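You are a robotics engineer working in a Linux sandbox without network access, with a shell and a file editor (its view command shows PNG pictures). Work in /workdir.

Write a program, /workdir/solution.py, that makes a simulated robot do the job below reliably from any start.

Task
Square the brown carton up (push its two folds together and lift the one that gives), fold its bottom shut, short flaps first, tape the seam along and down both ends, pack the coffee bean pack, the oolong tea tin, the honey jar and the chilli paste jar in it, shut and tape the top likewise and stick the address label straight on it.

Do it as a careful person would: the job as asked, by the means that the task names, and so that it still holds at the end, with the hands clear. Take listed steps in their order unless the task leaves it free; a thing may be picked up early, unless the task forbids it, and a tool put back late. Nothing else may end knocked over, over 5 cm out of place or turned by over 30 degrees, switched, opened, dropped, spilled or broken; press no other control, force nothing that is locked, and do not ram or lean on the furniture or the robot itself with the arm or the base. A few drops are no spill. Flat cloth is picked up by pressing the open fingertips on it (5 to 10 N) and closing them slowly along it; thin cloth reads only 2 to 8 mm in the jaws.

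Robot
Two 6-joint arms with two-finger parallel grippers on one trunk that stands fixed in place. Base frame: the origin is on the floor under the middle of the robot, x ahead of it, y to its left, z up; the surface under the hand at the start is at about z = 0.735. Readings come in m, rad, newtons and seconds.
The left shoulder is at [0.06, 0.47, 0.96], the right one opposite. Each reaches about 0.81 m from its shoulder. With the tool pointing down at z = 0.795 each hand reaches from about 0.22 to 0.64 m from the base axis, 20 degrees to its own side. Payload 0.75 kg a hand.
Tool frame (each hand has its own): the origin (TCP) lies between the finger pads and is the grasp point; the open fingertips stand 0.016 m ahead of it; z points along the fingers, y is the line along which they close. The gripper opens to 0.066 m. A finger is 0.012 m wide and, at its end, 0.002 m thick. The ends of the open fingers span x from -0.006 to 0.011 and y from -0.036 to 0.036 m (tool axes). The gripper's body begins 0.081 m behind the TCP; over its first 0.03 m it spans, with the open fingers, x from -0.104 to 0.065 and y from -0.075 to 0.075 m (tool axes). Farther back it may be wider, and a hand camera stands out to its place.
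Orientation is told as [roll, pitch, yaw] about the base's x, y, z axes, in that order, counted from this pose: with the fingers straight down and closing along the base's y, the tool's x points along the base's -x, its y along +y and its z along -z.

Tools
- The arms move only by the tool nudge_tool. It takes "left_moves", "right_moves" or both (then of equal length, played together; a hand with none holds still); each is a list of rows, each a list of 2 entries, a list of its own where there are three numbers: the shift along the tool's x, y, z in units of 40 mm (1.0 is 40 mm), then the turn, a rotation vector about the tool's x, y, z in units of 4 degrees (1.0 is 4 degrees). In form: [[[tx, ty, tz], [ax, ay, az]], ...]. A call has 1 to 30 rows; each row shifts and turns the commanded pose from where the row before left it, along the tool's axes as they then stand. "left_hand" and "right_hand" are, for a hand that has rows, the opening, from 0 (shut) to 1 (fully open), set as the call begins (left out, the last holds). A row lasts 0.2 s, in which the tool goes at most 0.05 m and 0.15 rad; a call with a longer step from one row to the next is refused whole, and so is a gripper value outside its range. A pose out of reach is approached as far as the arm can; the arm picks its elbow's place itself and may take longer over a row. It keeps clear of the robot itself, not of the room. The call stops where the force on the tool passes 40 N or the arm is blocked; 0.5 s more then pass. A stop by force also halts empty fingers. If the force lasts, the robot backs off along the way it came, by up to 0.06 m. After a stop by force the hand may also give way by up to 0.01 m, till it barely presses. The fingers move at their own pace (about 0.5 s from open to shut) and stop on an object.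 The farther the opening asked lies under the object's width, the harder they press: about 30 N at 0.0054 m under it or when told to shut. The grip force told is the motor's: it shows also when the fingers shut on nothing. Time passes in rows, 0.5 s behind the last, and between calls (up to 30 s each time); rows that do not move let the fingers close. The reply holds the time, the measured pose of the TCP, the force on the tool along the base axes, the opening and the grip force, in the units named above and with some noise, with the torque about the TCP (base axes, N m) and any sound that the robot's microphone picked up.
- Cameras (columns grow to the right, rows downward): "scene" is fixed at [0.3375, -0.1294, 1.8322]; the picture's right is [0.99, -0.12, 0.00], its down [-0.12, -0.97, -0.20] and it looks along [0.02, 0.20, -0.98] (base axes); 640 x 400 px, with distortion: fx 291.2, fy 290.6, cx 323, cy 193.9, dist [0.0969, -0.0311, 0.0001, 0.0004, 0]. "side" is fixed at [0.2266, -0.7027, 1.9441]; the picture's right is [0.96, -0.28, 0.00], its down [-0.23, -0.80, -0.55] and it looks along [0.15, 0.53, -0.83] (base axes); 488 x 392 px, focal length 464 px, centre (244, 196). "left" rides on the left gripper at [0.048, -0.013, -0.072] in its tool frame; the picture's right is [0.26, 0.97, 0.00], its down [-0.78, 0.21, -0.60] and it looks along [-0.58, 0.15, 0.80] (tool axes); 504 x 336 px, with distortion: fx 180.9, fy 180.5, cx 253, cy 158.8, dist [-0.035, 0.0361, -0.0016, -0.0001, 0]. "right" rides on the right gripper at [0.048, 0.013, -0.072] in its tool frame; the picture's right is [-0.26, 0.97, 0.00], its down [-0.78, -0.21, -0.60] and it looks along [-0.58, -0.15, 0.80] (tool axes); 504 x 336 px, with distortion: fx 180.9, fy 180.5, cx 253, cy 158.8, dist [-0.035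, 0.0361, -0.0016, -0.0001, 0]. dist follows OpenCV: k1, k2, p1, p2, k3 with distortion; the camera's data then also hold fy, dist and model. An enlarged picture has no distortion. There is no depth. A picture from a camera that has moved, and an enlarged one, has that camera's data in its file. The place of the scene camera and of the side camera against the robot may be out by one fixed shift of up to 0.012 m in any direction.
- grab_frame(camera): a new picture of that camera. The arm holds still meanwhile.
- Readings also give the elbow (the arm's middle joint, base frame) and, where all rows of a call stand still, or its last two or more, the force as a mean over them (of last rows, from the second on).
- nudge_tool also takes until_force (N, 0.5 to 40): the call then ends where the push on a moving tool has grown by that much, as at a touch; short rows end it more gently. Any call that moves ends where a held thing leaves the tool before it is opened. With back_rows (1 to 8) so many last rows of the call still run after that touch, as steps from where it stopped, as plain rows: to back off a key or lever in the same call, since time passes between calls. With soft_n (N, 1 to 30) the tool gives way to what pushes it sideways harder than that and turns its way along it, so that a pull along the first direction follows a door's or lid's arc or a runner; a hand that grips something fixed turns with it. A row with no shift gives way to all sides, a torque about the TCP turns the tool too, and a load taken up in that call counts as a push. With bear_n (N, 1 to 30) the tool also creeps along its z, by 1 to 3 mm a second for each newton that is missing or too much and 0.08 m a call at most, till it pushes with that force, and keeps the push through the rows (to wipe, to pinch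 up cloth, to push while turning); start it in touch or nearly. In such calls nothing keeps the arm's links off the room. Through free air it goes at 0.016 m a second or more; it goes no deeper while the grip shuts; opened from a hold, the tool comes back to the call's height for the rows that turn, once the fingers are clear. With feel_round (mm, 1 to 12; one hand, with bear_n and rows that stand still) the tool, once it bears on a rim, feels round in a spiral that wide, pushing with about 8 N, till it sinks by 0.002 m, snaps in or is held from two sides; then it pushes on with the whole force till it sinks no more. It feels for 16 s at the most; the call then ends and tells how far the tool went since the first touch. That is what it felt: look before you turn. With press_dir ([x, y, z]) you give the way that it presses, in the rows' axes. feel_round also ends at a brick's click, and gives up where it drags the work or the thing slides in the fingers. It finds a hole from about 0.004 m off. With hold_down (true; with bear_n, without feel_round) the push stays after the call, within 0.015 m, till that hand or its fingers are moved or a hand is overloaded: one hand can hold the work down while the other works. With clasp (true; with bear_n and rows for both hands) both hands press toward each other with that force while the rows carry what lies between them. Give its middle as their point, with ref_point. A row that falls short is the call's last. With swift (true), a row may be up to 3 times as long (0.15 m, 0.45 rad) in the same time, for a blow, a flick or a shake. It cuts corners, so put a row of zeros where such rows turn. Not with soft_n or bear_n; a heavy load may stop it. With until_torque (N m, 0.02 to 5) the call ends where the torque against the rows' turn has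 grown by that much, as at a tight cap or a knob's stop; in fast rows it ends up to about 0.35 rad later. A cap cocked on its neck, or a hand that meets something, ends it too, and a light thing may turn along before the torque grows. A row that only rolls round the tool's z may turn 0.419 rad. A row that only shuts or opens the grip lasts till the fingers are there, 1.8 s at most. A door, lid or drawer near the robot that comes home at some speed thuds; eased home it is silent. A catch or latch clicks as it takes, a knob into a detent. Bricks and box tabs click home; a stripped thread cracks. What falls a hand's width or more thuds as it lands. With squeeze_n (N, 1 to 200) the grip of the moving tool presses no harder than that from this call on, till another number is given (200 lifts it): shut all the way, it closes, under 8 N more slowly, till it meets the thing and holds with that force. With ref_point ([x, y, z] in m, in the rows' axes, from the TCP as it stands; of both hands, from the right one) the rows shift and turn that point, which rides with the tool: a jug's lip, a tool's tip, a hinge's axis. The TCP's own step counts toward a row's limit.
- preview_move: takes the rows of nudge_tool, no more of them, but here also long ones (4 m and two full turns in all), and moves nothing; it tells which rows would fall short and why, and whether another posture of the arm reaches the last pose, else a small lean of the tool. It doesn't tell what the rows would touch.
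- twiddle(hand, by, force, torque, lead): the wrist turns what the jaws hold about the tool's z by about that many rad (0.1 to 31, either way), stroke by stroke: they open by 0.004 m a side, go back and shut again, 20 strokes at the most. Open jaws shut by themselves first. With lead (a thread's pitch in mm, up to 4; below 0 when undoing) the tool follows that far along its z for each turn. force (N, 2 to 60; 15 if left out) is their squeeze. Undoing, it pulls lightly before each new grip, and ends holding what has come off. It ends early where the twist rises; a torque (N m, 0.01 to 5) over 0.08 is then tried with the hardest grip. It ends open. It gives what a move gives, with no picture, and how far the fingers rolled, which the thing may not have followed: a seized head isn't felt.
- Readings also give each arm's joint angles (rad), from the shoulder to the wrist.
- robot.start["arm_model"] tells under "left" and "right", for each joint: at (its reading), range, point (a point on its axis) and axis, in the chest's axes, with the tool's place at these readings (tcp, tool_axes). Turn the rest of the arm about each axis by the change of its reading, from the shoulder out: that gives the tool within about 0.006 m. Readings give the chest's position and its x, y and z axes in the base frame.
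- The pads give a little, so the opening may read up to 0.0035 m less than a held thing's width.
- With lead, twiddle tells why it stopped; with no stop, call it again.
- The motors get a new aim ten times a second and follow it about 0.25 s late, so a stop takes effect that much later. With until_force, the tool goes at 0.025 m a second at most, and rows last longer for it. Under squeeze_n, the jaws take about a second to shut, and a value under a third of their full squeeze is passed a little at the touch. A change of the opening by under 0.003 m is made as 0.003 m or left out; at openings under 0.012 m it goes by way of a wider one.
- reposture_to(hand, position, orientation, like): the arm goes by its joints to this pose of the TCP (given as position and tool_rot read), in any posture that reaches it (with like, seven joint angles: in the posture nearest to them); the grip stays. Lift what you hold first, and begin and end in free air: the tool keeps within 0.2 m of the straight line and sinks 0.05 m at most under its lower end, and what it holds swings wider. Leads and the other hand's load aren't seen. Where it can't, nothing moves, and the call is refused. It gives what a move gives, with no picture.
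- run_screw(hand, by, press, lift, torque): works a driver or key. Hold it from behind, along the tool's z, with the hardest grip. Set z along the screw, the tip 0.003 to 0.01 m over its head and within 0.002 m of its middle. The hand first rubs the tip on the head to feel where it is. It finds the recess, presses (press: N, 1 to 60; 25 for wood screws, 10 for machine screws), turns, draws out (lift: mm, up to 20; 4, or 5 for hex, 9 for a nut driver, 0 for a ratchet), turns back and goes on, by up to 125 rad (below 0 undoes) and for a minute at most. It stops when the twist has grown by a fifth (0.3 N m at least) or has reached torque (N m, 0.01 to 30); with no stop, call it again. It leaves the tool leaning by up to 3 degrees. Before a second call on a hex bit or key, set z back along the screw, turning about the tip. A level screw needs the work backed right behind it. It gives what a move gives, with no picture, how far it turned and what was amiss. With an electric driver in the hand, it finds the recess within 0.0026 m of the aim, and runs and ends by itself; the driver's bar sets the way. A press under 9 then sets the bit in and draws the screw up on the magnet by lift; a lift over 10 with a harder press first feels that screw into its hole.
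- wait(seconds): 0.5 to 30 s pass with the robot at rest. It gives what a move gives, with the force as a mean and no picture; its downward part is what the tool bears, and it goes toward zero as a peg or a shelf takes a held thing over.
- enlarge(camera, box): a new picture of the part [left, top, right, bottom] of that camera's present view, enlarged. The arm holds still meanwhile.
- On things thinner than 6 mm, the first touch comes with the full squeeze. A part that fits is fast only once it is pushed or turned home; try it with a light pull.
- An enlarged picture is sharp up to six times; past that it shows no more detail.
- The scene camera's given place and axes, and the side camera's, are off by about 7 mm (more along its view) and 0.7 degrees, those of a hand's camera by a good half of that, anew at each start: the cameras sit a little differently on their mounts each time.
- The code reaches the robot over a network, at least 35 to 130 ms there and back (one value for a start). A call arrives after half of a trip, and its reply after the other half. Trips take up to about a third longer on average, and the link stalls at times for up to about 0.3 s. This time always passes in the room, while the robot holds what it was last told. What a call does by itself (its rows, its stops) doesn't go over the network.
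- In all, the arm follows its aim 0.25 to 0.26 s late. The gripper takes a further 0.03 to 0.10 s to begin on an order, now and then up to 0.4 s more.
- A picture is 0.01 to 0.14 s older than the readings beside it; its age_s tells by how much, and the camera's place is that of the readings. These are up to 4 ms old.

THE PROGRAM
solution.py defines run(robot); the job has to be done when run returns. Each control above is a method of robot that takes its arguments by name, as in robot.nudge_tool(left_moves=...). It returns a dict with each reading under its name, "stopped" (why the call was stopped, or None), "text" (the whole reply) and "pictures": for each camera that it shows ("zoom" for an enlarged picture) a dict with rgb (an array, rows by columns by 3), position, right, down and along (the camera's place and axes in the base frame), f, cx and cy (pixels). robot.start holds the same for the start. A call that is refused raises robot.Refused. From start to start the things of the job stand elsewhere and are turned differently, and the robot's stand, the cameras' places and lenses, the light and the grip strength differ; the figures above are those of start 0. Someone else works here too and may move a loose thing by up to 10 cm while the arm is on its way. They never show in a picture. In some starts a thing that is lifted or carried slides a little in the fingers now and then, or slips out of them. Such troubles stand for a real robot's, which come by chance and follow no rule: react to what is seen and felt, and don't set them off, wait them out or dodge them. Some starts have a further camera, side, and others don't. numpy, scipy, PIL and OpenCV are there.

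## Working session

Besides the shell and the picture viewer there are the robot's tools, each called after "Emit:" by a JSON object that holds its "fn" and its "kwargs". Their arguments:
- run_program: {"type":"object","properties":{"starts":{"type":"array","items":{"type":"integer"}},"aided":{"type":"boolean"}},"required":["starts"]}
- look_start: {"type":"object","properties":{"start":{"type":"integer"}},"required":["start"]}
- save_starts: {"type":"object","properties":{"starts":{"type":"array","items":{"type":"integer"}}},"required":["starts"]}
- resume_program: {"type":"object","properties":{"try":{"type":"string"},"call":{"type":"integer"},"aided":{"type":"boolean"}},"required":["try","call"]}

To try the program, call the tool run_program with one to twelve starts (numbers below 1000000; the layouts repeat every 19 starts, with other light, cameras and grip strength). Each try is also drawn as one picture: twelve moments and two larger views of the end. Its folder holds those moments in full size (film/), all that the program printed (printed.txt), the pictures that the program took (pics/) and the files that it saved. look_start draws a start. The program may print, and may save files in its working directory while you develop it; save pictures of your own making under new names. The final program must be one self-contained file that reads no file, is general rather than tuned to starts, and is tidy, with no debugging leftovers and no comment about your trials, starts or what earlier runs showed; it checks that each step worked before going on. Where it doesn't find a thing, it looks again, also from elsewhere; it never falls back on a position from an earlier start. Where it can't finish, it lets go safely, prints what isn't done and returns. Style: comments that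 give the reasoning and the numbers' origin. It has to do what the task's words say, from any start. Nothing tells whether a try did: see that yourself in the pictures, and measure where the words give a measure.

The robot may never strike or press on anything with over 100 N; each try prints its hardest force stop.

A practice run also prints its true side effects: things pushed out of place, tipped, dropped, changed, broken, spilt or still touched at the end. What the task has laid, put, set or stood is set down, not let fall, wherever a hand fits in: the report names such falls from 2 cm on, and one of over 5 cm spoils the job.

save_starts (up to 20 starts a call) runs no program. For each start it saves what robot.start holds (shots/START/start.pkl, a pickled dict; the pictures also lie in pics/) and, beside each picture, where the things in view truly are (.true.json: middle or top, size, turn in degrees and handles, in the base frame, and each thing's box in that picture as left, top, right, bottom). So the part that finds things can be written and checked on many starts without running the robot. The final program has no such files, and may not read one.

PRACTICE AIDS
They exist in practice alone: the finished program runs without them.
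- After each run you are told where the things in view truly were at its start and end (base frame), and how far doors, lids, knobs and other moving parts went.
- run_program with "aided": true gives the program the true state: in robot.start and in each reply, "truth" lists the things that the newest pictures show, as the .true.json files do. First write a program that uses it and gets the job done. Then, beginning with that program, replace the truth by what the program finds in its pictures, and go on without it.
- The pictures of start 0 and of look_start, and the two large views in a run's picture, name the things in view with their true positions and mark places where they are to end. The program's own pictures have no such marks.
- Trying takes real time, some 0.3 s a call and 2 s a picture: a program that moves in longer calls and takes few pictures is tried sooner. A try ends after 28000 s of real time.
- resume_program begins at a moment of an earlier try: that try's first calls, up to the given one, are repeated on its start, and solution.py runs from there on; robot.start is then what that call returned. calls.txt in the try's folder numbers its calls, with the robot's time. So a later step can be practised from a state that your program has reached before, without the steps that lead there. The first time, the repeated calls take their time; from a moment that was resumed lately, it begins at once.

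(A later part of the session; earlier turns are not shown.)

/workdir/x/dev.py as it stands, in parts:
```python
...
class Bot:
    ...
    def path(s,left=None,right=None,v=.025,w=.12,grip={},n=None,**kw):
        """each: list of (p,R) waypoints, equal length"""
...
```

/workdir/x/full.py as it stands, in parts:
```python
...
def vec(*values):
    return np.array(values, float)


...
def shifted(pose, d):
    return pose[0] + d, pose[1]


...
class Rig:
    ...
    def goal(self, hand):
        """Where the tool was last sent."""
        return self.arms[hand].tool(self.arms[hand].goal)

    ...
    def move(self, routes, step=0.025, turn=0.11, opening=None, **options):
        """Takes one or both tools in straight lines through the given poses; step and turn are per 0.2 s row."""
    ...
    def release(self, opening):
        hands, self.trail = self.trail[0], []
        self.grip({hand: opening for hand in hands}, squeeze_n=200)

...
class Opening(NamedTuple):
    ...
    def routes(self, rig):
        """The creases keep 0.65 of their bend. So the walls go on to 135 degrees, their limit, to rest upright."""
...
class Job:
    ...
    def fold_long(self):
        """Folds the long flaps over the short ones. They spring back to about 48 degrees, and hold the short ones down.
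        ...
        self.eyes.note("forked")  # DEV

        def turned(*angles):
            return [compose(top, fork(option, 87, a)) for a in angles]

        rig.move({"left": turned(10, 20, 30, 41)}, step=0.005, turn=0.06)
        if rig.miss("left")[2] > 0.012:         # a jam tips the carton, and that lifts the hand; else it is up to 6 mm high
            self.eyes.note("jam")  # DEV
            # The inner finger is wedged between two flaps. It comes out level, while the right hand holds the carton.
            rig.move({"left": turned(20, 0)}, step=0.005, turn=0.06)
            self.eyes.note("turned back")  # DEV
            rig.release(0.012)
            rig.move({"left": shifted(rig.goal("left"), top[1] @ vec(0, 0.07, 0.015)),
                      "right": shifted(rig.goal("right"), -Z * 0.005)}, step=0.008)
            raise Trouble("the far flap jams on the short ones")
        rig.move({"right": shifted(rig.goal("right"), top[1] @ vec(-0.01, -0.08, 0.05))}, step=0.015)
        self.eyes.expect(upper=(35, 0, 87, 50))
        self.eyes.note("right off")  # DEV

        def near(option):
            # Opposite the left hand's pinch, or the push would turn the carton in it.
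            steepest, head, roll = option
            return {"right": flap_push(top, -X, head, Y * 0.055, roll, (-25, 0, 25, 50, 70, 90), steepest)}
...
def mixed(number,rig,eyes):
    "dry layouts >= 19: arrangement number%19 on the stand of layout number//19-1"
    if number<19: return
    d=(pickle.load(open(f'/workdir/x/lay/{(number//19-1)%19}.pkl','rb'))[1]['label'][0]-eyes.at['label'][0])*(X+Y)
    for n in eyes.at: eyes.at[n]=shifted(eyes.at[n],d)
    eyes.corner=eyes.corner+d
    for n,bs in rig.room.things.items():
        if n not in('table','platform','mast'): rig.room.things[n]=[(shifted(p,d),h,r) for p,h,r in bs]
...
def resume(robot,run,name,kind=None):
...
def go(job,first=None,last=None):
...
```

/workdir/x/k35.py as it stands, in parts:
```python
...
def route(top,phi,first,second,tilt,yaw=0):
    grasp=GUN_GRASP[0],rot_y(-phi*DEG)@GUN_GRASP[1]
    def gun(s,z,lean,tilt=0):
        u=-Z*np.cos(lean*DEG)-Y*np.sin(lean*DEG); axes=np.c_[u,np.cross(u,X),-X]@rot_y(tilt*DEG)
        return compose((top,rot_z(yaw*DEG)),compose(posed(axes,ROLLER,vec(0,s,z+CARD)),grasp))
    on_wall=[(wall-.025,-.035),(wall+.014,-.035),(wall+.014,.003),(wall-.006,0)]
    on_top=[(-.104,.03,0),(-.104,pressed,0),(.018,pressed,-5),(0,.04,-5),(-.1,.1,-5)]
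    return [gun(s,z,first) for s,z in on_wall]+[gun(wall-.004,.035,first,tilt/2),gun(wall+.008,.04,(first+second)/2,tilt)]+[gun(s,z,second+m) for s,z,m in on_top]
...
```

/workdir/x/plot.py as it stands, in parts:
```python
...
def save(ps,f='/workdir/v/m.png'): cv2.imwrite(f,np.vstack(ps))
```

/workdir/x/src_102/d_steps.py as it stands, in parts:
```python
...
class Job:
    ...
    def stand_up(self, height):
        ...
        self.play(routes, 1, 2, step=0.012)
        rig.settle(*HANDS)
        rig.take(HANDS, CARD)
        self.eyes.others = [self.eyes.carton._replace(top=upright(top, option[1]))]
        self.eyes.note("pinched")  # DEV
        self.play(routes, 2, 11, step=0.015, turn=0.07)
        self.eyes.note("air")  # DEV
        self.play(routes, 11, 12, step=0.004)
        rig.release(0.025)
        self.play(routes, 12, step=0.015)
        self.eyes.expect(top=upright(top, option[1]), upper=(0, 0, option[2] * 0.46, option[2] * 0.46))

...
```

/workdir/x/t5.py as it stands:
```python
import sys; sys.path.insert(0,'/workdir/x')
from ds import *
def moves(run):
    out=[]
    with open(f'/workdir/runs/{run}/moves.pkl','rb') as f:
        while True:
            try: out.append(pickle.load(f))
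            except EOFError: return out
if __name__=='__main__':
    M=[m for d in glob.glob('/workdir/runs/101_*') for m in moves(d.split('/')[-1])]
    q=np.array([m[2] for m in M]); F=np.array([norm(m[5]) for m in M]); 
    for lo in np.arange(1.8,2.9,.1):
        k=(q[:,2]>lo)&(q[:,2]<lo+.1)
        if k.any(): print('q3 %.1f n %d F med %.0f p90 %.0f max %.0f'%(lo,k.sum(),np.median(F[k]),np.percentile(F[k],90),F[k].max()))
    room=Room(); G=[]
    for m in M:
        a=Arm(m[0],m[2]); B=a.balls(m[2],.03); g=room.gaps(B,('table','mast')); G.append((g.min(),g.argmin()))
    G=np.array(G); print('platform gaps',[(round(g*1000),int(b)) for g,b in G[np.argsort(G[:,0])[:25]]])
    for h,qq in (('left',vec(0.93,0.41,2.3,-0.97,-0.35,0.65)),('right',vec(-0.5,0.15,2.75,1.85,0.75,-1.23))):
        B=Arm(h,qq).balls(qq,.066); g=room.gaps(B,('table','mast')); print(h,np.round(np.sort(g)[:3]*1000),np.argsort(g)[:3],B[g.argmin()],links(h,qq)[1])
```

View /workdir/runs/115_start78/film.png

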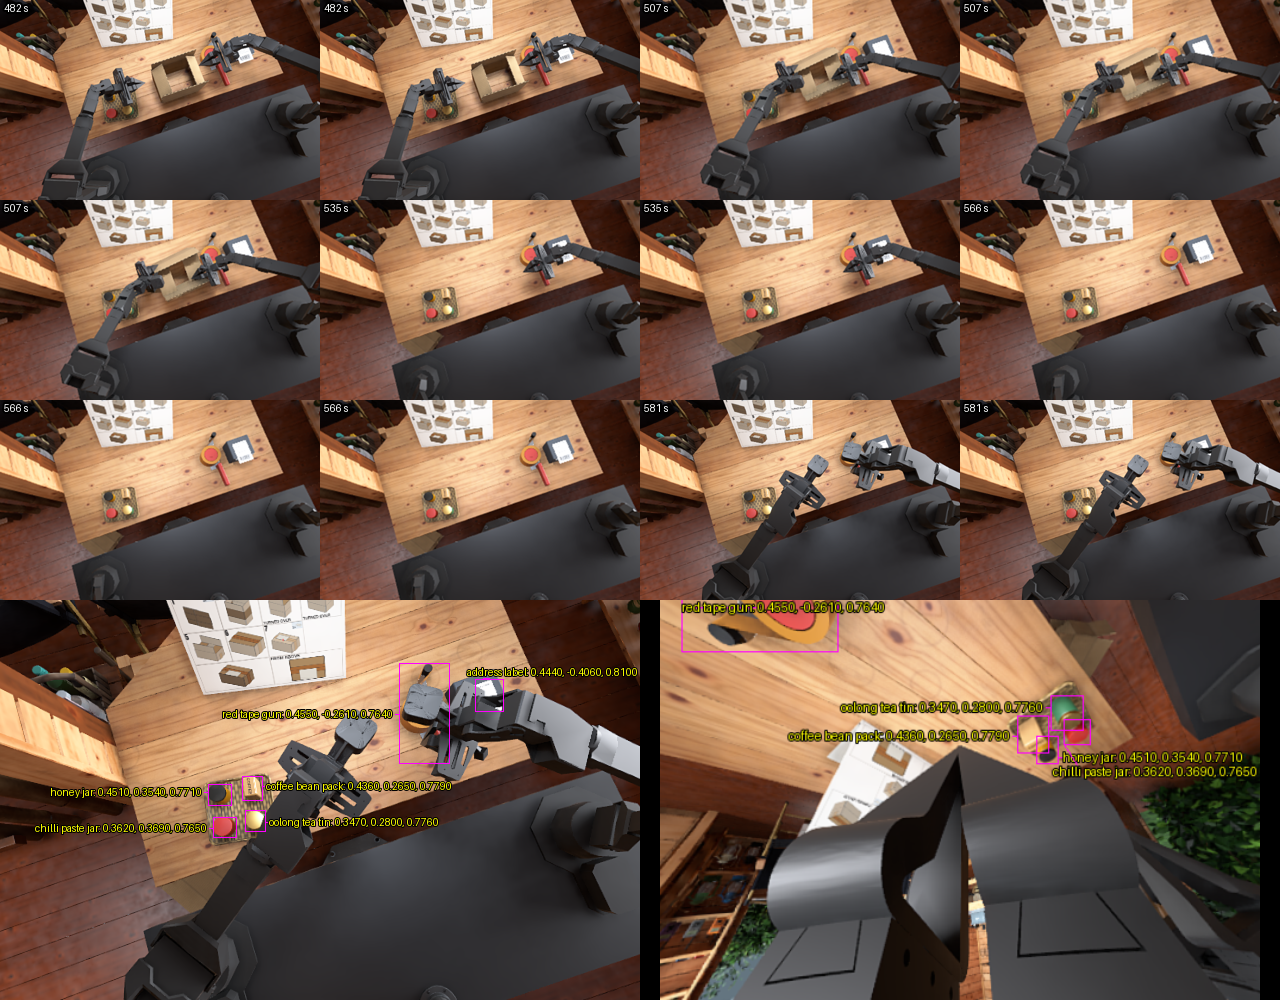

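```bash
cd /workdir; grep -n "def " src/d_steps.py | awk '{printf "%s %s; ", $1,$3}' | cut -c1-2600; echo; awk '/def let_go/,/def tape\(/' src/d_steps.py; awk '/def park/,/def get_ready/' src/d_steps.py; awk '/def release/,/def swing/' src/b_rig.py; awk '/def withdraw/,/def gaps/' src/b_rig.py
```

```text
33:def angle,; 42:def ; 47:def angle,; 52:def angle,; 57:def option,; 67:def option):; 74:def angle,; 97: fold_at(self,; 101: together(self,; 114: alone(self,; 120: back(self,; 125: routes(self,; 134:def dip,; 139:def axes,; 144:def distance):; 148:def out,; 156:def ; 164: __init__(self,; 176: look(self,; 190: step_aside(self,; 194: hides(q):; 207: look_from(self,; 220: begin(self,; 234: seen(self):; 239: play(self,; 243: park(self,; 251: get_ready(self):; 276: work_place(self,; 291: make_room(self,; 301: merit(flat):; 309: gaps(flats,; 312: fit(flats):; 315: target(flat):; 332: routes_of(_,; 355: square(self):; 367: squeeze(self,; 374: hands(option,; 377: routes_of(_,; 384: span():; 387: told():; 431: openings(self,; 436: is_free(shift):; 446: room_to_open(self,; 450: open_out(self):; 484: line_up(self):; 486: plan(top):; 498: fold_short(self,; 500: routes_of(top,; 509: fold_long(self):; 518: fork(option,; 522: routes_of(top,; 532: over_top(hand):; 548: turned(*angles):; 565: near(option):; 584: far(option):; 596: bend_long(self,; 600: routes_of(top,; 616: hold(self):; 618: routes_of(top,; 628: gun_on_its_nose(gun,; 633: note_gun(self,; 640: gun_is_home(self):; 647: drag_gun(self):; 651: routes_of(gun,; 665: take_gun(self):; 672: routes_of(gun,; 690: feel_gun(self):; 700: check_gun(self):; 704: return_gun(self):; 708: way_down(tilt):; 724: strip(self):; 733: gun(s,; 738: up_the_wall(lean,; 742: along_the_top(lean,; 746: choose(leans,; 754: stroke(route_of,; 798: push(self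,; 801: routes_of(_,; 807: tips(t,; 824: turn(self,; 826: plan(top):; 833: turn_round(self):; 845: shove(self,; 849: off(top):; 864: lay_down(self):; 873: routes_of(top,; 876: hands(angle,; 898: pinches(top,; 907: stand_up(self,; 913: upright(top,; 916: routes_of(top,; 920: carried(t):; 944: carry(self,; 952: routes_of(top,; 972: pack(self,; 982: routes_of(item,; 985: tool(frame,; 1027: stick_label(self):; 1034: pinch(frame,; 1038: end(option):; 1041: taking(label,; 1046: laying(top,; 1075: dabs(roll):; 1089: on_label(top,; 1093: label_turn(self):; 1096: smooth_label(self):; 1098: routes_of(top,; 1112: let_go(self):; 1129: recover(self):; 1137: attempt(self,; 1156: tape(self,; 1167: is_taped(self,; 1174: replace_gun(self):; 1179: bring_up(self,; 1186: unsplay(self):; 1191: in_place(self):; 1196: steps(self):; 1202: shutting(end,; 

    def let_go(self):
        """After a mishap: puts back what is still held, and takes the hands out of the way."""
        rig = self.rig
        self.busy = ()
        rig.reading = rig.robot.wait(seconds=1)     # fingers that have lost a thing are still closing
        holds = any(map(rig.holds, rig.trail[0] if rig.trail else ()))
        if holds and self.grasp:
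            rig.withdraw("left")
            self.return_gun()
        elif rig.trail:
            if holds:
                rig.retrace()
            rig.release(min(max(map(rig.width, rig.trail[0])) + 0.018, MAX_OPENING))
        rig.arms["right"].load, self.grasp = NO_BALLS, None
        rig.back_out()
        self.park(*HANDS)

    def recover(self):
        """After a mishap nothing is taken for granted: the carton is sought anew, and the gun before it is next needed."""
        self.let_go()
        if self.gun_home:
            if "gun" not in self.rig.room.things:
                self.eyes.enter("gun", self.gun_home)
            self.look("carton", wide=True)

    def attempt(self, what, action, done, tries=3):
        """Does a step till its check holds."""
        upset = False
        for count in range(tries + 1):
            self.again = count > 0
            try:
                if upset:
                    self.recover()
                upset = False
                if self.again and done():
                    return
                if count < tries:
                    action()
            except (Trouble, self.rig.robot.Refused) as trouble:
                print(f"While trying to {what}: {trouble}")
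                P('   !! MISHAP', what, trouble); self.eyes.note("mishap")  # DEV
                upset = True
        raise Trouble(f"could not {what}")

    def tape(self, half):
    def park(self, *hands):
        """Takes hands out to their own side, where they hide nothing from the scene camera."""
        rig = self.rig
        for hand in hands:
            side = SIDE[hand]
            if norm(rig.goal(hand)[0] - vec(0.14, 0.7 * side, 1.12)) > 0.01:
                rig.enter((0.8, 0, 1.6), lambda yaw: {hand: [(vec(0.14, 0.7 * side, 1.12), rot_z(yaw * side) @ DOWN)] * 2}, "park")

    def get_ready(self):
    def release(self, opening):
        hands, self.trail = self.trail[0], []
        self.grip({hand: opening for hand in hands}, squeeze_n=200)

    def retrace(self):
        """Takes what is held back the way it came, to where it was picked up."""
        trail, hands = self.trail, self.trail[0]
        here = np.argmin([sum(np.abs(goals[hand] - self.arms[hand].goal).sum() for hand in hands) for goals in trail])
        self.follow({hand: [goals[hand] for goals in trail[here::-1]] for hand in hands})

    def back_out(self):
        """Takes empty hands out from among the things by the way they came in, till they have 25 mm of room."""
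        tracks = {}
        for hand, arm in self.arms.items():
            off = np.abs(np.array(arm.way_in) - arm.goal).sum(1)
            way = arm.way_in[np.argmax(off < off.min() + 0.02)::-1]
            count = np.argmax(np.r_[self.gaps(hand, way, HANDS)[:-1] > 0.025, True])
            if count:
                tracks[hand] = way[:count + 1]
        if tracks:
            rows = max(map(len, tracks.values()))
            self.follow({hand: track + track[-1:] * (rows - len(track)) for hand, track in tracks.items()})
        for arm in self.arms.values():
            arm.way_in = [arm.goal]

    def swing(self, hand, q, point=None):
    def withdraw(self, hand):
        """Draws a hand straight out from among the things, till it has 25 mm of room, by the way with the most room."""
        arm, pose = self.arms[hand], self.goal(hand)
        if self.gaps(hand, [arm.goal])[0] > 0.025:
            return
        back, out = -pose[1][:, 2], Y * SIDE[hand]
        best = -np.inf, None
        for way, rows in product((Z, back, Z + back, Z + out, Z + back + out, Z - X), (2, 4, 6, 8)):
            track = arm.track([shifted(pose, unit(way) * 0.016 * (row + 1)) for row in range(rows)], arm.goal)
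            if track:
                lack = np.minimum(self.gaps(hand, track) - 0.03, 0)
                best = max(best, (lack.sum() + 8 * lack[-1] - 0.0005 * rows, track), key=lambda pair: pair[0])
        if best[1]:
            self.follow({hand: best[1]})

    def merit(self, hand, route, skip=(), opening=None, roll=None):
        """(merit, track) of a route. 1 is 0.22 rad of slack and 12 mm of room or more; under 0 it does not work."""
        track = self.plan(hand, route, roll)
        if track is None:
            return -9.0, None
        return min(min(map(slack, track)) / 0.22, self.gaps(hand, track, skip, opening).min() / 0.012, 1.0), track

    def best(self, options, routes_of, skip=(), opening=None, enough=1.0):
        """(merit, choice) of the first option whose routes ({hand: poses}) are good enough, else of the best one.

        The choice is the option with its routes and tracks; None if even the best comes over 5 mm into a thing."""
        best = -0.4, None
        for option in options:
            routes, tracks, worst = routes_of(option), {}, 1.0
            for hand, route in routes.items():
                if worst > best[0]:
                    merit, tracks[hand] = self.merit(hand, route, tuple(skip) + tuple(routes), opening)
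                    worst = min(worst, merit)
            if worst > best[0]:
                best = worst, (option, routes, tracks)
            if worst >= enough:
                break
        return best

    def choose(self, options, routes_of, what, skip=(), opening=None):
        best = self.best(options, routes_of, skip, opening)
        log_choice(what, best)  # DEV
        if best[1] is None:
            raise Trouble(f"there is no room or reach to {what}")
        return best[1]

    def travel(self, hand, q, skip=()):
        """Takes a hand through free air to the joint readings q: straight if it can, else by the joints and round."""
        arm = self.arms[hand]
        start, end = self.goal(hand), arm.tool(q)
        ends = self.gaps(hand, [arm.goal, q], skip)

        def margin(track):
            # 30 mm of room are wanted, less near an end that has less itself.
            at = np.array([arm.tool(p)[0] for p in track])
            wanted = np.minimum(0.03, np.minimum(ends[0] + 0.3 * np.linalg.norm(at - start[0], axis=1),
                                                 ends[1] + 0.3 * np.linalg.norm(at - end[0], axis=1)))
            return (self.gaps(hand, track, skip) - wanted).min()

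        line = arm.track(self.sample({hand: [end]}, 0.035, 0.12)[hand], arm.goal)
        if line and np.abs(line[-1] - q).max() < 0.01 and min(map(slack, line)) > min(0.2, slack(q), slack(arm.goal)) - 0.02 \
                and margin(line) > -0.004:
            if self.follow({hand: line}):
                return
            if self.reading["stopped"]:
                raise Stop(f"the {hand} arm has met something")
        best = -0.02, None
        for stops in self.detours(hand, q):
            legs = zip([arm.goal] + stops, stops)
            value = margin([p for a, b in legs for p in arm.sweep(a, b)])
            if value > best[0]:
                best = value, stops
            if value > -0.004:
                break
        if best[1] is None:
            raise Trouble(f"the {hand} arm finds no free way")
        for stop in best[1]:
            self.swing(hand, stop)

    def detours(self, hand, q):
        """Lists of stops that end at q, the short ones first: none, then over the start, over the end and over both."""
        arm = self.arms[hand]

        def over(p):
            pose = arm.tool(p)
            home = unit((SHOULDER[hand] - pose[0]) * vec(1, 1, 0))
            found = [arm.solve(shifted(pose, Z * up + home * back), p)
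                     for up, back in ((0.08, 0), (0.08, 0.08), (0.16, 0.05), (0.16, 0.15), (0.25, 0.05), (0.25, 0.15), (0.04, 0.2))]
            return [f for f in found if f is not None and slack(f) > 0.04]

        first, last = over(arm.goal), over(q)
        ways = [[q]] + [[p, q] for p in first + last] + [[a, b, q] for a in first for b in last]
        return sorted(ways, key=lambda way: len(way) + np.abs(np.diff([arm.goal] + way, axis=0))[:, :3].sum())

    def enter(self, options, routes_of, what, skip=(), opening=None):
        """Chooses among routes and takes the hands to their first poses; returns the option and its routes."""
        option, routes, tracks = self.choose(options, routes_of, what, skip, opening)
        for hand in routes:
            self.withdraw(hand)
            self.arms[hand].way_in = [self.arms[hand].goal]
        if opening is not None and any(abs(self.width(hand) - opening) > 0.004 for hand in routes):
            self.grip({hand: opening for hand in routes}, rows=1)
        for hand, track in tracks.items():
            self.travel(hand, track[0])
            self.arms[hand].way_in = [track[0]]
        return option, routes
```

```bash
cd /workdir; sed -n 270,300p runs/115_start78/calls.txt | cut -c1-200; awk '/def smooth_label/,/def let_go/' src/d_steps.py
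```

```text
270 499.2 s nudge_tool
271 502.8 s nudge_tool
272 504.2 s nudge_tool
273 504.3 s enlarge
274 507.5 s nudge_tool
275 507.7 s enlarge
276 510.9 s nudge_tool
277 511.0 s enlarge
278 512.2 s nudge_tool
279 514.6 s nudge_tool
280 514.6 s enlarge
281 516.2 s wait
282 520.6 s nudge_tool
283 522.8 s nudge_tool
284 526.9 s nudge_tool
285 528.3 s reposture_to
286 528.3 s enlarge
287 530.0 s wait
288 532.9 s nudge_tool
289 532.9 s enlarge
290 534.5 s wait
291 536.5 s nudge_tool
292 540.9 s nudge_tool
293 541.0 s enlarge
294 546.8 s nudge_tool
295 547.8 s wait
296 547.9 s grab_frame
297 553.3 s nudge_tool
298 554.4 s wait
299 554.5 s grab_frame
300 555.8 s enlarge
    def smooth_label(self):
        """Two fingertips stroke the label from its middle to both ends, in three tracks, 8 mm too deep for a few newtons."""
        def routes_of(top, rolls):
            stops = [(x, y, z) for x in (0, -0.027, 0.027) for y, z in ((0.007, 0.008), (0.007, -0.008), (0.052, -0.008), (0.052, 0.008))]
            return {hand: [self.on_label(top, side, roll, *stop) for stop in [(0, 0.012, 0.03), *stops, (0.027, 0.06, 0.06)]]
                    for (hand, side), roll in zip(SIDE.items(), rolls)}

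        _, _, routes = self.begin("carton", ROLLS, routes_of, "smooth the label", 0)
        self.play(routes, 1, step=0.008)
        self.smoothed = True
        turn = self.label_turn()
        if turn is None or abs(turn) > 5 * DEG:     # stuck down, it cannot be put right
            print("Not done: the label does not show straight on the carton.")

    # ----------------------------------------------------------- the whole job

    def let_go(self):
```

```bash
cd /workdir; cat > e2.py <<'E'
def run(robot):
    job=resume(robot,'107_start78','short1'); rig=job.rig; eyes=job.eyes; rig.reading=robot.start
    G=job.fold_long.__globals__; real=G['on_flap']
    def fake(d,a,*r):
        if not job.again and d[1]<0 and a==92: a=50
        if not job.again and d[1]<0 and a==66: a=45
        return real(d,a,*r)
    G['on_flap']=fake
    eyes.stage=lambda name:None
    go(job,'long1','long1')
E
./build.py e2.py; python3 -m py_compile x/full.py solution.py && echo ok; sed -n 28,96p src/d_steps.py
```

```text
ok
ALONG = 0, -0.03, 0.03              # places along the folds that the hands may take
SQUEEZES = list(product((0, 0.03, 0.06, 0.09), ALONG, (1, -1)))     # shift to the right meanwhile, place, right roll
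FORK = 0.04                         # the right hand's opening while it sits astride the raised fold


def left_at_fold(along, angle, gap, least=0.0, late=1.0):
    """The left hand with its corner `gap` from the left fold, and its lowest point `least` or more over the table."""
    low, roll, tilt, swing, lean = (np.interp(angle, AT_FOLD[:, 0], column) for column in AT_FOLD.T[1:])
    lean *= (lean / AT_FOLD[-1, -1]) ** (late - 1)
    across = rot_z(-swing * DEG) @ -Y
    axes = rot_x(-lean * DEG) @ axes_zy(across * np.tan(tilt * DEG) - Z, -across) @ rot_y(roll * DEG)
    return posed(axes, LEFT_CORNER, vec(along, gap, max(low, least) - ((FINGER_ENDS - LEFT_CORNER) @ axes[2]).min()))


def inner_tip(roll):
    """The fingertip of the open right hand that is nearer to the carton."""
    return vec(0, -0.033 * roll, TIP)


def right_fold(along, angle, reach=0.15):
    """The right fold, on its arc round the far end of the lower long wall."""
    return vec(along, -0.22, CARD) + rot_x(-angle * DEG) @ -Y * reach


def right_at_fold(along, angle, gap, roll):
    """The right hand with one fingertip `gap` from the right fold; its tilt keeps the other off the table."""
    return posed(axes_zx(Y * np.tan(15 * DEG) - Z, -X * roll), inner_tip(roll), right_fold(along, angle, 0.152 + gap))


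def at_folds(fold, option, angle, gap, up=0.0):
    """Both hands at the folds. A gap under 0 is a push: the soft arms give about 1 N for each mm of it.

    Where the tray is in the left hand's way, the carton is shifted to the right as it opens."""
    shift, along, roll = option
    fold = shifted(fold, Z * up - Y * shift * max(angle - 25, 0) / 35)
    return {"left": compose(fold, left_at_fold(along, angle, gap)),
            "right": compose(fold, right_at_fold(along, angle, min(gap, -0.008) if angle > 40 else gap, roll))}


def squeezing(fold, option):
    """Down beside the folds, together, up with the right one to 60 degrees, and back to where the card springs to."""
    stops = ((2, 0.008, 0.05), (2, 0.006), (2, -0.007), (20, -0.012), (30, -0.009), (45, -0.004), (60, -0.002),
             (45, -0.005), (30, -0.005), (20, -0.004), (20, 0.008), (20, 0.01, 0.06))
    return by_hand([at_folds(fold, option, *stop) for stop in stops])


def astride(along, angle, gap, roll, tilt, pitch):
    """The right hand on the raised right fold like a fork: one fingertip on the upper wall, one behind the edge."""
    axes = rot_y(-pitch * DEG) @ axes_zx(Y * np.tan(tilt * DEG) - Z, -X * roll)
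    fold = right_fold(along, angle)
    edge = fold + rot_x(-angle * DEG) @ -Z * CARD
    z = fold[2] + CARD - FORK * axes[2, 1] * roll + 0.006 * abs(axes[2, 0])
    slope = min(-axes[1, 2] / axes[2, 2], 1 / np.tan(angle * DEG))
    return posed(axes, vec(0, -FORK / 2 * roll, TIP), vec(along, edge[1] + max(edge[2] - z, 0) * slope - gap, z))


class Opening(NamedTuple):
    """One way of opening the lying carton out, from the frame at its left fold and the angle that its wall has."""

    fold: tuple
    start: float
    shift: float        # how far the carton is pushed to the right meanwhile
    steep: float        # from which wall angle on
    late: float         # over 1, the left hand leans later
    along: float        # the hands' place along the folds
    roll: int           # and the right hand's posture
    tilt: float
    pitch: float
```

Emit:
{"fn": "resume_program", "kwargs": {"try": "107_start78", "call": 260, "aided": true}}

```text
start 78: the program ran to its end; ended at 647 s after 83 calls; force stops 0; side effects: pc carton is still touched; picture: runs/116_start78/film.png
truly, at the start (base frame, m): brown carton middle [0.421, 0.072, 0.737], turned -95.0 degrees; coffee bean pack middle [0.436, 0.263, 0.779], turned 171.0 degrees; brown carton inside top [0.377, 0.076, 0.813], turned -95.0 degrees; oolong tea tin middle [0.347, 0.278, 0.776], turned 171.0 degrees; honey jar middle [0.451, 0.352, 0.771], turned 171.0 degrees; chilli paste jar middle [0.362, 0.367, 0.765], turned 171.0 degrees; address label middle [0.444, -0.406, 0.81], turned -90.0 degrees; brown carton back bottom flap middle [0.319, -0.069, 0.746], turned to 0.0 degrees (shut 90.0, open 0.0); brown carton back wall middle [0.408, -0.077, 0.746], turned to 178.0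 degrees (shut 90.0, open 0.0); brown carton front bottom flap middle [0.333, 0.08, 0.737], turned to 0.0 degrees (shut 90.0, open 0.0); brown carton left bottom flap middle [0.34, 0.115, 0.743], turned to 0.0 degrees (shut 90.0, open 0.0); brown carton left wall middle [0.425, 0.107, 0.743], turned to 2.0 degrees (shut 90.0, open 0.0); brown carton back top flap middle [0.496, -0.086, 0.746], turned to 0.0 degrees (shut 90.0, open 0.0); brown carton front top flap middle [0.51, 0.064, 0.737], turned to 0.0 degrees (shut 90.0, open 0.0); brown carton left top flap middle [0.509, 0.099, 0.743], turned to 0.0 degrees (shut 90.0, open 0.0); red tape gun middle [0.455, -0.261, 0.764], turned 1.0 degrees
truly, at the end (base frame, m): brown carton middle [0.199, 0.207, 0.847], turned -103.0 degrees; coffee bean pack middle [0.441, 0.291, 0.779], turned 163.0 degrees; brown carton inside top [0.261, 0.188, 0.908], turned -103.0 degrees; oolong tea tin middle [0.345, 0.323, 0.776], turned 154.0 degrees; honey jar middle [0.451, 0.354, 0.771], turned 171.0 degrees; chilli paste jar middle [0.362, 0.37, 0.765], turned 171.0 degrees; address label middle [0.444, -0.406, 0.81], turned -90.0 degrees; brown carton back bottom flap middle [0.321, 0.165, 0.967], turned to 2.2 degrees (shut 90.0, open 0.0); brown carton right bottom flap middle [0.236, 0.105, 0.927], turned to 49.8 degrees (shut 90.0, open 0.0); brown carton front bottom flap middle [0.177, 0.205, 0.933], turned to -1.3 degrees (shut 90.0, open 0.0); brown carton left bottom flap middle [0.272, 0.271, 0.945], turned to 38.8 degrees (shut 90.0, open 0.0); brown carton back wall middle [0.343, 0.167, 0.881], turned to 91.6 degrees (shut 90.0, open 0.0); brown carton right wall middle [0.246, 0.079, 0.855], turned to 88.4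 degrees (shut 90.0, open 0.0); brown carton left wall middle [0.296, 0.296, 0.873], turned to 88.4 degrees (shut 90.0, open 0.0); brown carton back top flap middle [0.365, 0.169, 0.795], turned to -0.3 degrees (shut 90.0, open 0.0); brown carton right top flap middle [0.266, 0.081, 0.773], turned to 0.9 degrees (shut 90.0, open 0.0)
truly, parts that move: brown carton back bottom flap turns from 90 (shut) to 0 (open) degrees: 0 at the start, -0.2 to 17.8 on the way, 2.2 at the end; brown carton back wall turns from 90 (shut) to 0 (open) degrees: 178 at the start, 87.4 to 178 on the way, 91.6 at the end; brown carton front bottom flap turns from 90 (shut) to 0 (open) degrees: 0 at the start, -1.7 to 0.2 on the way, -1.3 at the end; brown carton left bottom flap turns from 90 (shut) to 0 (open) degrees: 0 at the start, 0 to 89.8 on the way, 38.8 at the end; brown carton left wall turns from 90 (shut) to 0 (open) degrees: 2 at the start, 2 to 92.5 on the way, 88.4 at the end; brown carton back top flap turns from 90 (shut) to 0 (open) degrees: 0 at the start, -0.4 to 0.8 on the way, -0.3 at the end; brown carton front top flap turns from 90 (shut) to 0 (open) degrees: 0 at the start, -0.7 to 0 on the way, -0.7 at the end; brown carton left top flap turns from 90 (shut) to 0 (open) degrees: 0 at the start, -0.4 to 1.6 on the way, 1.6 at the end
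While trying to long1: the far flap jams on the short ones
While trying to long1: the carton is not to be found
While trying to long1: the carton is not to be found
While trying to long1: the carton is not to be found
While trying to long1: the carton is not to be found
```

```bash
cd /workdir; cut -c1-200 runs/116_start78/log.txt | head -30; sed -n 275,292p runs/116_start78/calls.txt | tr '\n' ';'; python3 x/mv.py 116_start78 272 288 | cut -c1-200
```

```text
STEP long1
   CARTON #261  [0.33] [ 0.399 -0.013  0.912] yaw 0.4 tilt 0 skew -1 up [ 0 -1 47 44] low [0 0 0 0] err [-1  0  0  0  0 -1  2 -1]
   CHOICE take the far flap 1.0 (39, 1)
   LOOK still carton 0.33 0.33 0 0.0
   > #272 forked: [ 0.397 -0.015  0.912] yaw 1.7 tilt 0 skew 3 up [ 0 -2 82 70] low [0 0 0 0] [ 0 -3  6] [-1  3  1] [0.0025, 0.0]
   > #274 jam: [ 0.402 -0.011  0.921] yaw -0.1 tilt 7 skew -2 up [18 -2 89 72] low [0 0 0 0] [ 9  5 20] [-3  4  3] [0.012, 0.0]
   > #276 turned back: [ 0.4   -0.015  0.913] yaw 1.0 tilt 0 skew -0 up [ 1 -2 79 73] low [0 0 0 0] [1 0 1] [-1  1 -1] [0.0024, 0.0]
   !! MISHAP long1 the far flap jams on the short ones
   > #279 mishap: [0.404 0.049 0.917] yaw 7.3 tilt 2 skew 2 up [ 2 -1 69 58] low [0 0 0 0] [-1  0 -2] [-2  1 -3] [0.0124, 0.0]
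   CHOICE park 1.0 0.8
   CHOICE park 1.0 0.8
   CARTON #284 WIDE [0.18] [ 0.337 -0.017  0.912] yaw -0.3 tilt 0 skew -2 up [-1 -7 39  1] low [0 0 0 0] no truth
   CHOICE look 1.0 (70, -1)
   CARTON #287 WIDE [0.17] [0.342 0.001 0.912] yaw 0.6 tilt 0 skew -6 up [ 3  2 52 13] low [0 0 0 0] !! err [   7 -154   -4   -8    1    3    2  -38]
   CHOICE look 1.0 (70, -1)
   CARTON #290 WIDE [0.18] [0.341 0.038 0.912] yaw 2.8 tilt 0 skew -1 up [ 1  0 44 16] low [0 0 0 0] !! err [   6 -117   -2   -3   -1    1   -5  -35]
   !! MISHAP long1 the carton is not to be found
   > #291 mishap: [0.332 0.153 0.92 ] yaw 5.1 tilt 4 skew 2 up [ 2 -1 50 51] low [ 0 -1  0  0] [-1 -3  1] [-3  3 -2] [0.0124, 0.0]
   CHOICE park 1.0 0.8
   CHOICE park 1.0 0.8
   CARTON #295 WIDE [0.18] [ 0.338 -0.017  0.912] yaw -0.4 tilt 0 skew -2 up [-1 -7 40  1] low [0 0 0 0] no truth
   CHOICE look 1.0 (70, -1)
   CARTON #298 WIDE [0.19] [0.343 0.003 0.912] yaw 0.0 tilt 0 skew -7 up [ 4  1 54 13] low [0 0 0 0] !! err [   8 -152   -5   -8    2    2    4  -38]
   CHOICE look 1.0 (70, -1)
   CARTON #301 WIDE [0.18] [0.342 0.04  0.912] yaw 3.1 tilt 0 skew -0 up [ 2 -2 45 15] low [0 0 0 0] !! err [   7 -115   -2   -2    0   -1   -4  -37]
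   !! MISHAP long1 the carton is not to be found
   > #302 mishap: [0.332 0.153 0.92 ] yaw 5.1 tilt 4 skew 2 up [ 2 -1 50 51] low [ 0 -1  0  0] [-1  0  2] [-4  3 -3] [0.0124, 0.0]
   CHOICE park 1.0 0.8
   CHOICE park 1.0 0.8
   CARTON #306 WIDE [0.17] [ 0.34  -0.017  0.912] yaw -0.9 tilt 0 skew -3 up [ 1 -9 38  4] low [0 0 0 0] no truth
275 501.3 s nudge_tool;276 501.4 s enlarge;277 502.8 s nudge_tool;278 505.1 s nudge_tool;279 505.2 s enlarge;280 506.8 s wait;281 511.9 s nudge_tool;282 516.5 s nudge_tool;283 520.9 s nudge_tool;284 521.0 s enlarge;285 526.6 s nudge_tool;286 527.7 s wait;287 527.8 s grab_frame;288 533.2 s nudge_tool;289 534.3 s wait;290 534.4 s grab_frame;291 535.6 s enlarge;292 537.2 s wait;273 l [0.468 0.082 0.917] z [ 0.44 -0.74 -0.5 ] e [ 9  5 20] F [ 4 10 12] w 0.012
275 l [0.481 0.076 0.926] z [ 0.06 -0.78 -0.63] e [1 0 1] F [-5  1  0] w 0.0024
277 l [0.481 0.076 0.926] z [ 0.06 -0.78 -0.63] e [0 0 1] F [-4  3  0] w 0.0124
278 l [0.481 0.146 0.94 ] z [ 0.06 -0.77 -0.63] e [-1 -1 -2] F [ 4 -2 -2] w 0.0124
278 r [ 0.376 -0.104  0.932] z [ 0.02  0.71 -0.7 ] e [-2  1 -3] F [0 0 1] w 0.0
281 r [ 0.378 -0.137  0.967] z [ 0.02  0.72 -0.7 ] e [-1  0 -2] F [ 3  2 -1] w 0.0
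282 l [0.144 0.709 1.119] z [ 0.02  0.05 -1.  ] e [-3  1  1] F [-1 -2 -2] w 0.0124
283 r [ 0.141 -0.702  1.121] z [ 0.02 -0.01 -1.  ] e [ 2 -1 -1] F [-1  2 -3] w 0.0
285 l [0.325 0.071 1.159] z [ 0.22 -0.33 -0.92] e [-2 -1 -1] F [-2  4 -4] w 0.0124
288 r [ 0.325 -0.104  1.155] z [ 0.2   0.29 -0.94] e [-3  2 -3] F [-2 -3 -3] w 0.0
```

View /workdir/runs/116_start78/film.png

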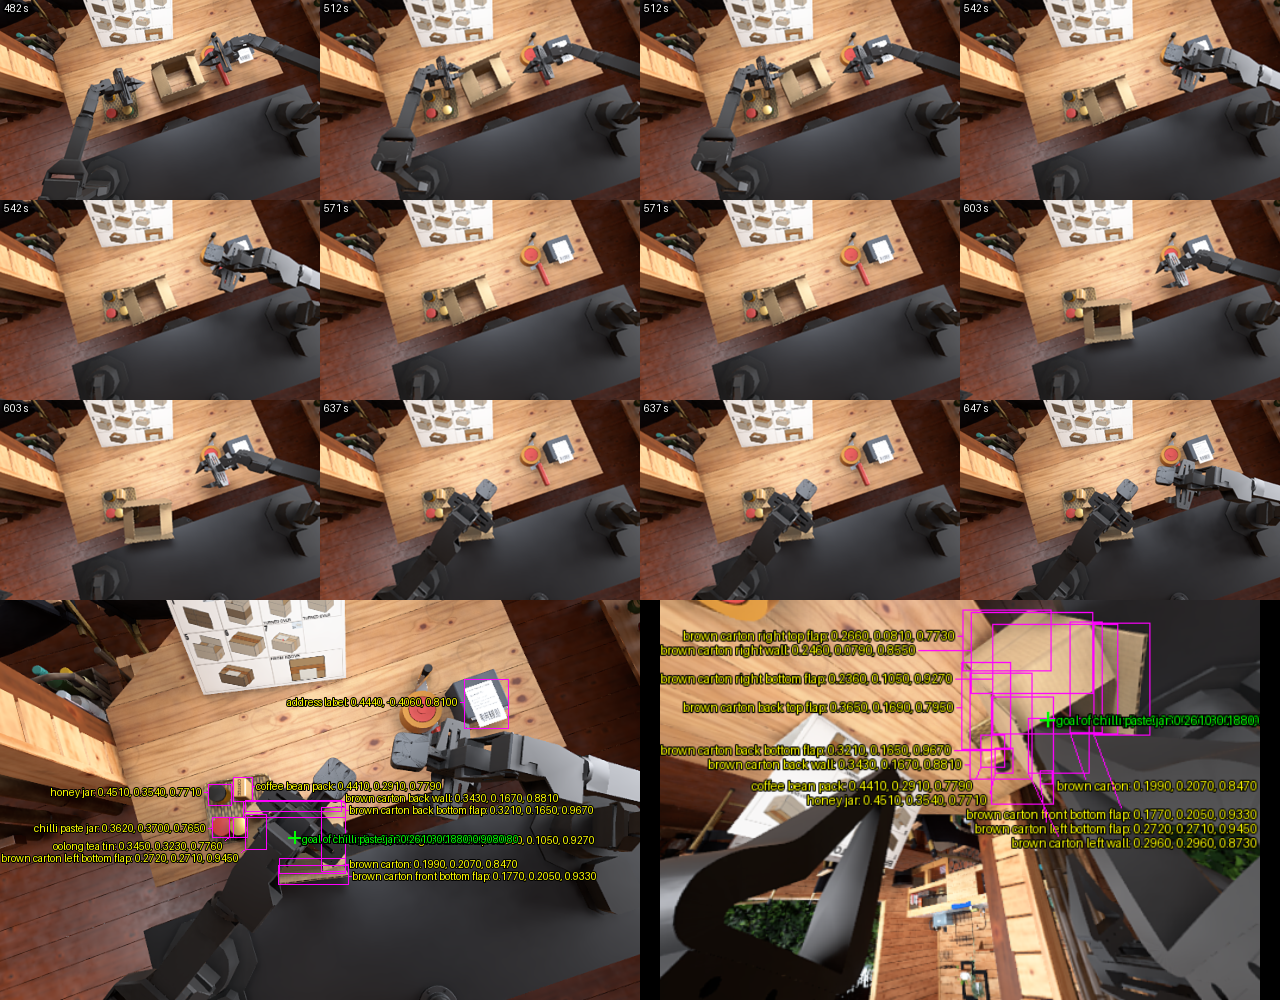

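```bash
cd /workdir; python3 - <<'E'
import sys; sys.path.insert(0,'/workdir/x'); from sub import sub
sub('src/d_steps.py','''            # The inner finger is wedged between two flaps. It comes out level, while the right hand holds the carton.
''','','''            rig.release(0.012)
            rig.move({"left": shifted(rig.goal("left"), top[1] @ vec(0, 0.07, 0.015)),
                      "right": shifted(rig.goal("right"), -Z * 0.005)}, step=0.008)
''','''            rig.release(0.025)
            rig.move({hand: route[2::-1] for hand, route in routes.items()}, step=0.008)    # together, or one drags the carton
''')
E
./build.py e2.py; python3 -m py_compile x/full.py solution.py && echo ok; sed -n 548,562p src/d_steps.py
```

```text
ok
        def turned(*angles):
            return [compose(top, fork(option, 87, a)) for a in angles]

        rig.move({"left": turned(10, 20, 30, 41)}, step=0.005, turn=0.06)
        if rig.miss("left")[2] > 0.012:         # a jam tips the carton, and that lifts the hand; else it is up to 6 mm high
            self.eyes.note("jam")  # DEV
            rig.move({"left": turned(20, 0)}, step=0.005, turn=0.06)
            self.eyes.note("turned back")  # DEV
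            rig.release(0.025)
            rig.move({hand: route[2::-1] for hand, route in routes.items()}, step=0.008)    # together, or one drags the carton
            raise Trouble("the far flap jams on the short ones")
        rig.move({"right": shifted(rig.goal("right"), top[1] @ vec(-0.01, -0.08, 0.05))}, step=0.015)
        self.eyes.expect(upper=(35, 0, 87, 50))
        self.eyes.note("right off")  # DEV
```

Emit:
{"fn": "resume_program", "kwargs": {"try": "107_start78", "call": 260, "aided": true}}

```text
start 78: the program ran to its end; ended at 543 s after 37 calls; force stops 0; side effects: none; picture: runs/117_start78/film.png
truly, at the start (base frame, m): brown carton middle [0.421, 0.072, 0.737], turned -95.0 degrees; coffee bean pack middle [0.436, 0.263, 0.779], turned 171.0 degrees; brown carton inside top [0.377, 0.076, 0.813], turned -95.0 degrees; oolong tea tin middle [0.347, 0.278, 0.776], turned 171.0 degrees; honey jar middle [0.451, 0.352, 0.771], turned 171.0 degrees; chilli paste jar middle [0.362, 0.367, 0.765], turned 171.0 degrees; address label middle [0.444, -0.406, 0.81], turned -90.0 degrees; brown carton back bottom flap middle [0.319, -0.069, 0.746], turned to 0.0 degrees (shut 90.0, open 0.0); brown carton back wall middle [0.408, -0.077, 0.746], turned to 178.0 degrees (shut 90.0, open 0.0); brown carton front bottom flap middle [0.333, 0.08, 0.737], turned to 0.0 degrees (shut 90.0, open 0.0); brown carton left bottom flap middle [0.34, 0.115, 0.743], turned to 0.0 degrees (shut 90.0, open 0.0); brown carton left wall middle [0.425, 0.107, 0.743], turned to 2.0 degrees (shut 90.0, open 0.0); brown carton back top flap middle [0.496, -0.086, 0.746], turned to 0.0 degrees (shut 90.0, open 0.0); brown carton front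 top flap middle [0.51, 0.064, 0.737], turned to 0.0 degrees (shut 90.0, open 0.0); brown carton left top flap middle [0.509, 0.099, 0.743], turned to 0.0 degrees (shut 90.0, open 0.0); red tape gun middle [0.455, -0.261, 0.764], turned 1.0 degrees
truly, at the end (base frame, m): brown carton middle [0.268, 0.156, 0.865], turned -87.0 degrees; coffee bean pack middle [0.437, 0.291, 0.779], turned 171.0 degrees; brown carton inside top [0.342, 0.159, 0.914], turned -87.0 degrees; oolong tea tin middle [0.347, 0.299, 0.776], turned 168.0 degrees; honey jar middle [0.451, 0.354, 0.771], turned 171.0 degrees; chilli paste jar middle [0.362, 0.369, 0.765], turned 171.0 degrees; address label middle [0.444, -0.406, 0.81], turned -90.0 degrees
truly, parts that move: brown carton back bottom flap turns from 90 (shut) to 0 (open) degrees: 0 at the start, -0.2 to 17.7 on the way, 1.9 at the end; brown carton back wall turns from 90 (shut) to 0 (open) degrees: 178 at the start, 87.4 to 178 on the way, 91.8 at the end; brown carton front bottom flap turns from 90 (shut) to 0 (open) degrees: 0 at the start, -1.6 to 0.2 on the way, -1.3 at the end; brown carton left bottom flap turns from 90 (shut) to 0 (open) degrees: 0 at the start, 0 to 89.8 on the way, 49.9 at the end; brown carton left wall turns from 90 (shut) to 0 (open) degrees: 2 at the start, 2 to 92.5 on the way, 88.2 at the end; brown carton back top flap turns from 90 (shut) to 0 (open) degrees: 0 at the start, 0 to 0.5 on the way, 0 at the end; brown carton front top flap turns from 90 (shut) to 0 (open) degrees: 0 at the start, -0.9 to 0 on the way, -0.9 at the end; brown carton left top flap turns from 90 (shut) to 0 (open) degrees: 0 at the start, -0.4 to 0 on the way, -0.4 at the end
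While trying to long1: the far flap jams on the short ones
While trying to long1: the carton is not to be found
```

```bash
cd /workdir; cut -c1-200 runs/117_start78/log.txt | head -30; python3 x/mv.py 117_start78 262 288 | cut -c1-200; ls runs/117_start78/pics | head -20 | tr '\n' ' '
```

```text
STEP long1
   CARTON #261  [0.33] [ 0.399 -0.013  0.912] yaw 0.4 tilt 0 skew -1 up [ 0 -1 47 44] low [0 0 0 0] err [-1  0  0  0  0 -1  2  0]
   CHOICE take the far flap 1.0 (39, 1)
   LOOK still carton 0.33 0.33 0 0.0
   > #273 forked: [ 0.397 -0.014  0.912] yaw 1.7 tilt 0 skew 3 up [ 0 -2 82 70] low [0 0 0 0] [ 0 -3  6] [-1  3  1] [0.0025, 0.0]
   > #275 jam: [ 0.402 -0.011  0.92 ] yaw -0.4 tilt 7 skew -2 up [18 -2 89 72] low [0 0 0 0] [10  4 20] [-2  5  3] [0.0124, 0.0]
   > #277 turned back: [ 0.4   -0.015  0.912] yaw 0.4 tilt 0 skew -1 up [ 1 -2 79 73] low [0 0 0 0] [ 1 -1  0] [-1  2 -1] [0.0024, 0.0]
   !! MISHAP long1 the far flap jams on the short ones
   > #280 mishap: [0.397 0.057 0.923] yaw 6.7 tilt 5 skew 2 up [ 2 -1 70 60] low [0 0 0 0] [ 0 -1 -1] [-2  2 -3] [0.0253, 0.0]
   CHOICE park 1.0 0.8
   CHOICE park 1.0 0.8
   CARTON #284 WIDE [0.16] [ 0.343 -0.017  0.912] yaw 0.7 tilt 0 skew -1 up [  3 -12  32   7] low [0 0 0 0] no truth
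   CHOICE look 1.0 (70, -1)
   CARTON #287 WIDE [0.18] [ 0.344 -0.02   0.912] yaw -0.3 tilt 0 skew -1 up [ 1  1 23 -3] low [0 0 0 0] !! err [   6 -180   -4   -3   -1    2  -27  -50]
   CHOICE look 1.0 (70, -1)
   CARTON #290 WIDE [0.17] [0.342 0.046 0.912] yaw 1.9 tilt 0 skew -0 up [-6 -1 46 10] low [0 0 0 0] !! err [   3 -114   -2   -2   -8    1   -4  -37]
   !! MISHAP long1 the carton is not to be found
   > #291 mishap: [0.336 0.158 0.92 ] yaw 3.6 tilt 4 skew 2 up [ 2 -1 50 47] low [ 0 -1  0  0] [-1 -4  0] [-4  3 -3] [0.0253, 0.0]
   CHOICE park 1.0 0.8
   CHOICE park 1.0 0.8
   CARTON #295 WIDE [0.22] [ 0.34  -0.016  0.912] yaw -0.1 tilt 0 skew -3 up [ 48 -10  35   0] low [0 0 0 0] no truth
   REVIEW oolong tea tin 0.19 [-1. 29.]
   SEEN WIDE oolong tea tin 0.58 [0.34  0.301 0.74 ] 0 moved [ 0. 21.  0.] err [0.7 0.4 0. ] 
   > #297 end: ? [-1  1  1] [ 4 -1 -3] [0.0253, 0.0]
DONE
262 l [0.403 0.161 1.022] z [ 0.06 -0.82 -0.56] e [-1  1 -2] F [ 4 -1  0] w 0.025
262 r [ 0.406 -0.122  1.005] z [ 0.02  0.83 -0.55] e [ 1 -1  1] F [ 0  0 -2] w 0.025
263 l [0.481 0.153 0.95 ] z [ 0.06 -0.77 -0.63] e [-2  1  0] F [-5  1  1] w 0.025
264 r [ 0.378 -0.154  0.969] z [ 0.02  0.71 -0.7 ] e [ 1 -1  3] F [ 3  2 -1] w 0.025
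266 r [ 0.378 -0.154  0.969] z [ 0.02  0.71 -0.7 ] e [ 0 -1 -3] F [0 0 1] w 0.025
267 r [ 0.378 -0.154  0.969] z [ 0.02  0.71 -0.7 ] e [0 1 0] F [ 0  0 -2] w 0.025
268 r [ 0.378 -0.154  0.969] z [ 0.02  0.71 -0.7 ] e [0 1 2] F [ 0  1 -2] w 0.0
269 l [0.478 0.075 0.917] z [ 0.06 -0.78 -0.63] e [ 0 -2  7] F [0 0 6] w 0.025
269 r [ 0.376 -0.104  0.952] z [ 0.01  0.71 -0.7 ] e [ 0  1 -1] F [0 0 3] w 0.0
270 r [ 0.376 -0.104  0.945] z [ 0.02  0.71 -0.7 ] e [-1  2  0] F [0 0 4] w 0.0
271 r [ 0.376 -0.104  0.937] z [ 0.02  0.71 -0.7 ] e [-1  3  1] F [1 1 4] w 0.0
272 l [0.478 0.075 0.917] z [ 0.06 -0.78 -0.63] e [ 0 -2  6] F [0 2 8] w 0.0025
274 l [0.468 0.082 0.917] z [ 0.44 -0.74 -0.5 ] e [ 9  4 20] F [ 2 10 13] w 0.0124
276 l [0.481 0.076 0.926] z [ 0.06 -0.78 -0.63] e [ 1 -1  0] F [-4  2  2] w 0.0024
278 l [0.481 0.076 0.926] z [ 0.06 -0.78 -0.63] e [2 0 1] F [-1  2  3] w 0.0253
279 l [0.481 0.153 0.95 ] z [ 0.06 -0.77 -0.63] e [ 0 -1 -1] F [ 5 -1 -2] w 0.0253
279 r [ 0.378 -0.154  0.969] z [ 0.02  0.71 -0.7 ] e [-2  2 -3] F [3 2 0] w 0.0
282 l [0.144 0.709 1.119] z [ 0.02  0.05 -1.  ] e [-1  1  0] F [-1 -3 -2] w 0.0253
283 r [ 0.141 -0.702  1.121] z [ 0.02 -0.01 -1.  ] e [ 3 -1 -2] F [-1  2 -3] w 0.0
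285 l [0.325 0.071 1.159] z [ 0.22 -0.33 -0.92] e [-1 -2 -2] F [-3  4 -3] w 0.0253
288 r [ 0.325 -0.104  1.155] z [ 0.2   0.29 -0.94] e [-4  2 -4] F [-2 -2 -3] w 0.0
301_zoom.json 301_zoom.png 302_zoom.json 302_zoom.png 306_zoom.json 306_zoom.png 314_zoom.json 314_zoom.png 316_zoom.json 316_zoom.png 318_zoom.json 318_zoom.png 322_zoom.json 322_zoom.png 326_zoom.json 326_zoom.png 329_left.json 329_left.png 332_right.json 332_right.png 
```

```bash
cd /workdir; python3 - <<'E'
from PIL import Image
import glob
fs=sorted(glob.glob('runs/117_start78/pics/*_zoom.png'))
print([f[-12:] for f in fs]); print(Image.open(fs[2]).size)
fs=fs[3:7]
W=640
ims=[Image.open(f).convert('RGB') for f in fs]
ims=[i.resize((W,int(i.height*W/i.width))) for i in ims]
H=ims[0].height
m=Image.new('RGB',(2*W,2*H))
for k,i in enumerate(ims): m.paste(i,(k%2*W,k//2*H))
m.save('v/m.png')
E
```

```text
['301_zoom.png', '302_zoom.png', '306_zoom.png', '314_zoom.png', '316_zoom.png', '318_zoom.png', '322_zoom.png', '326_zoom.png', '333_zoom.png', '338_zoom.png', '339_zoom.png', '340_zoom.png']
(640, 397)
```

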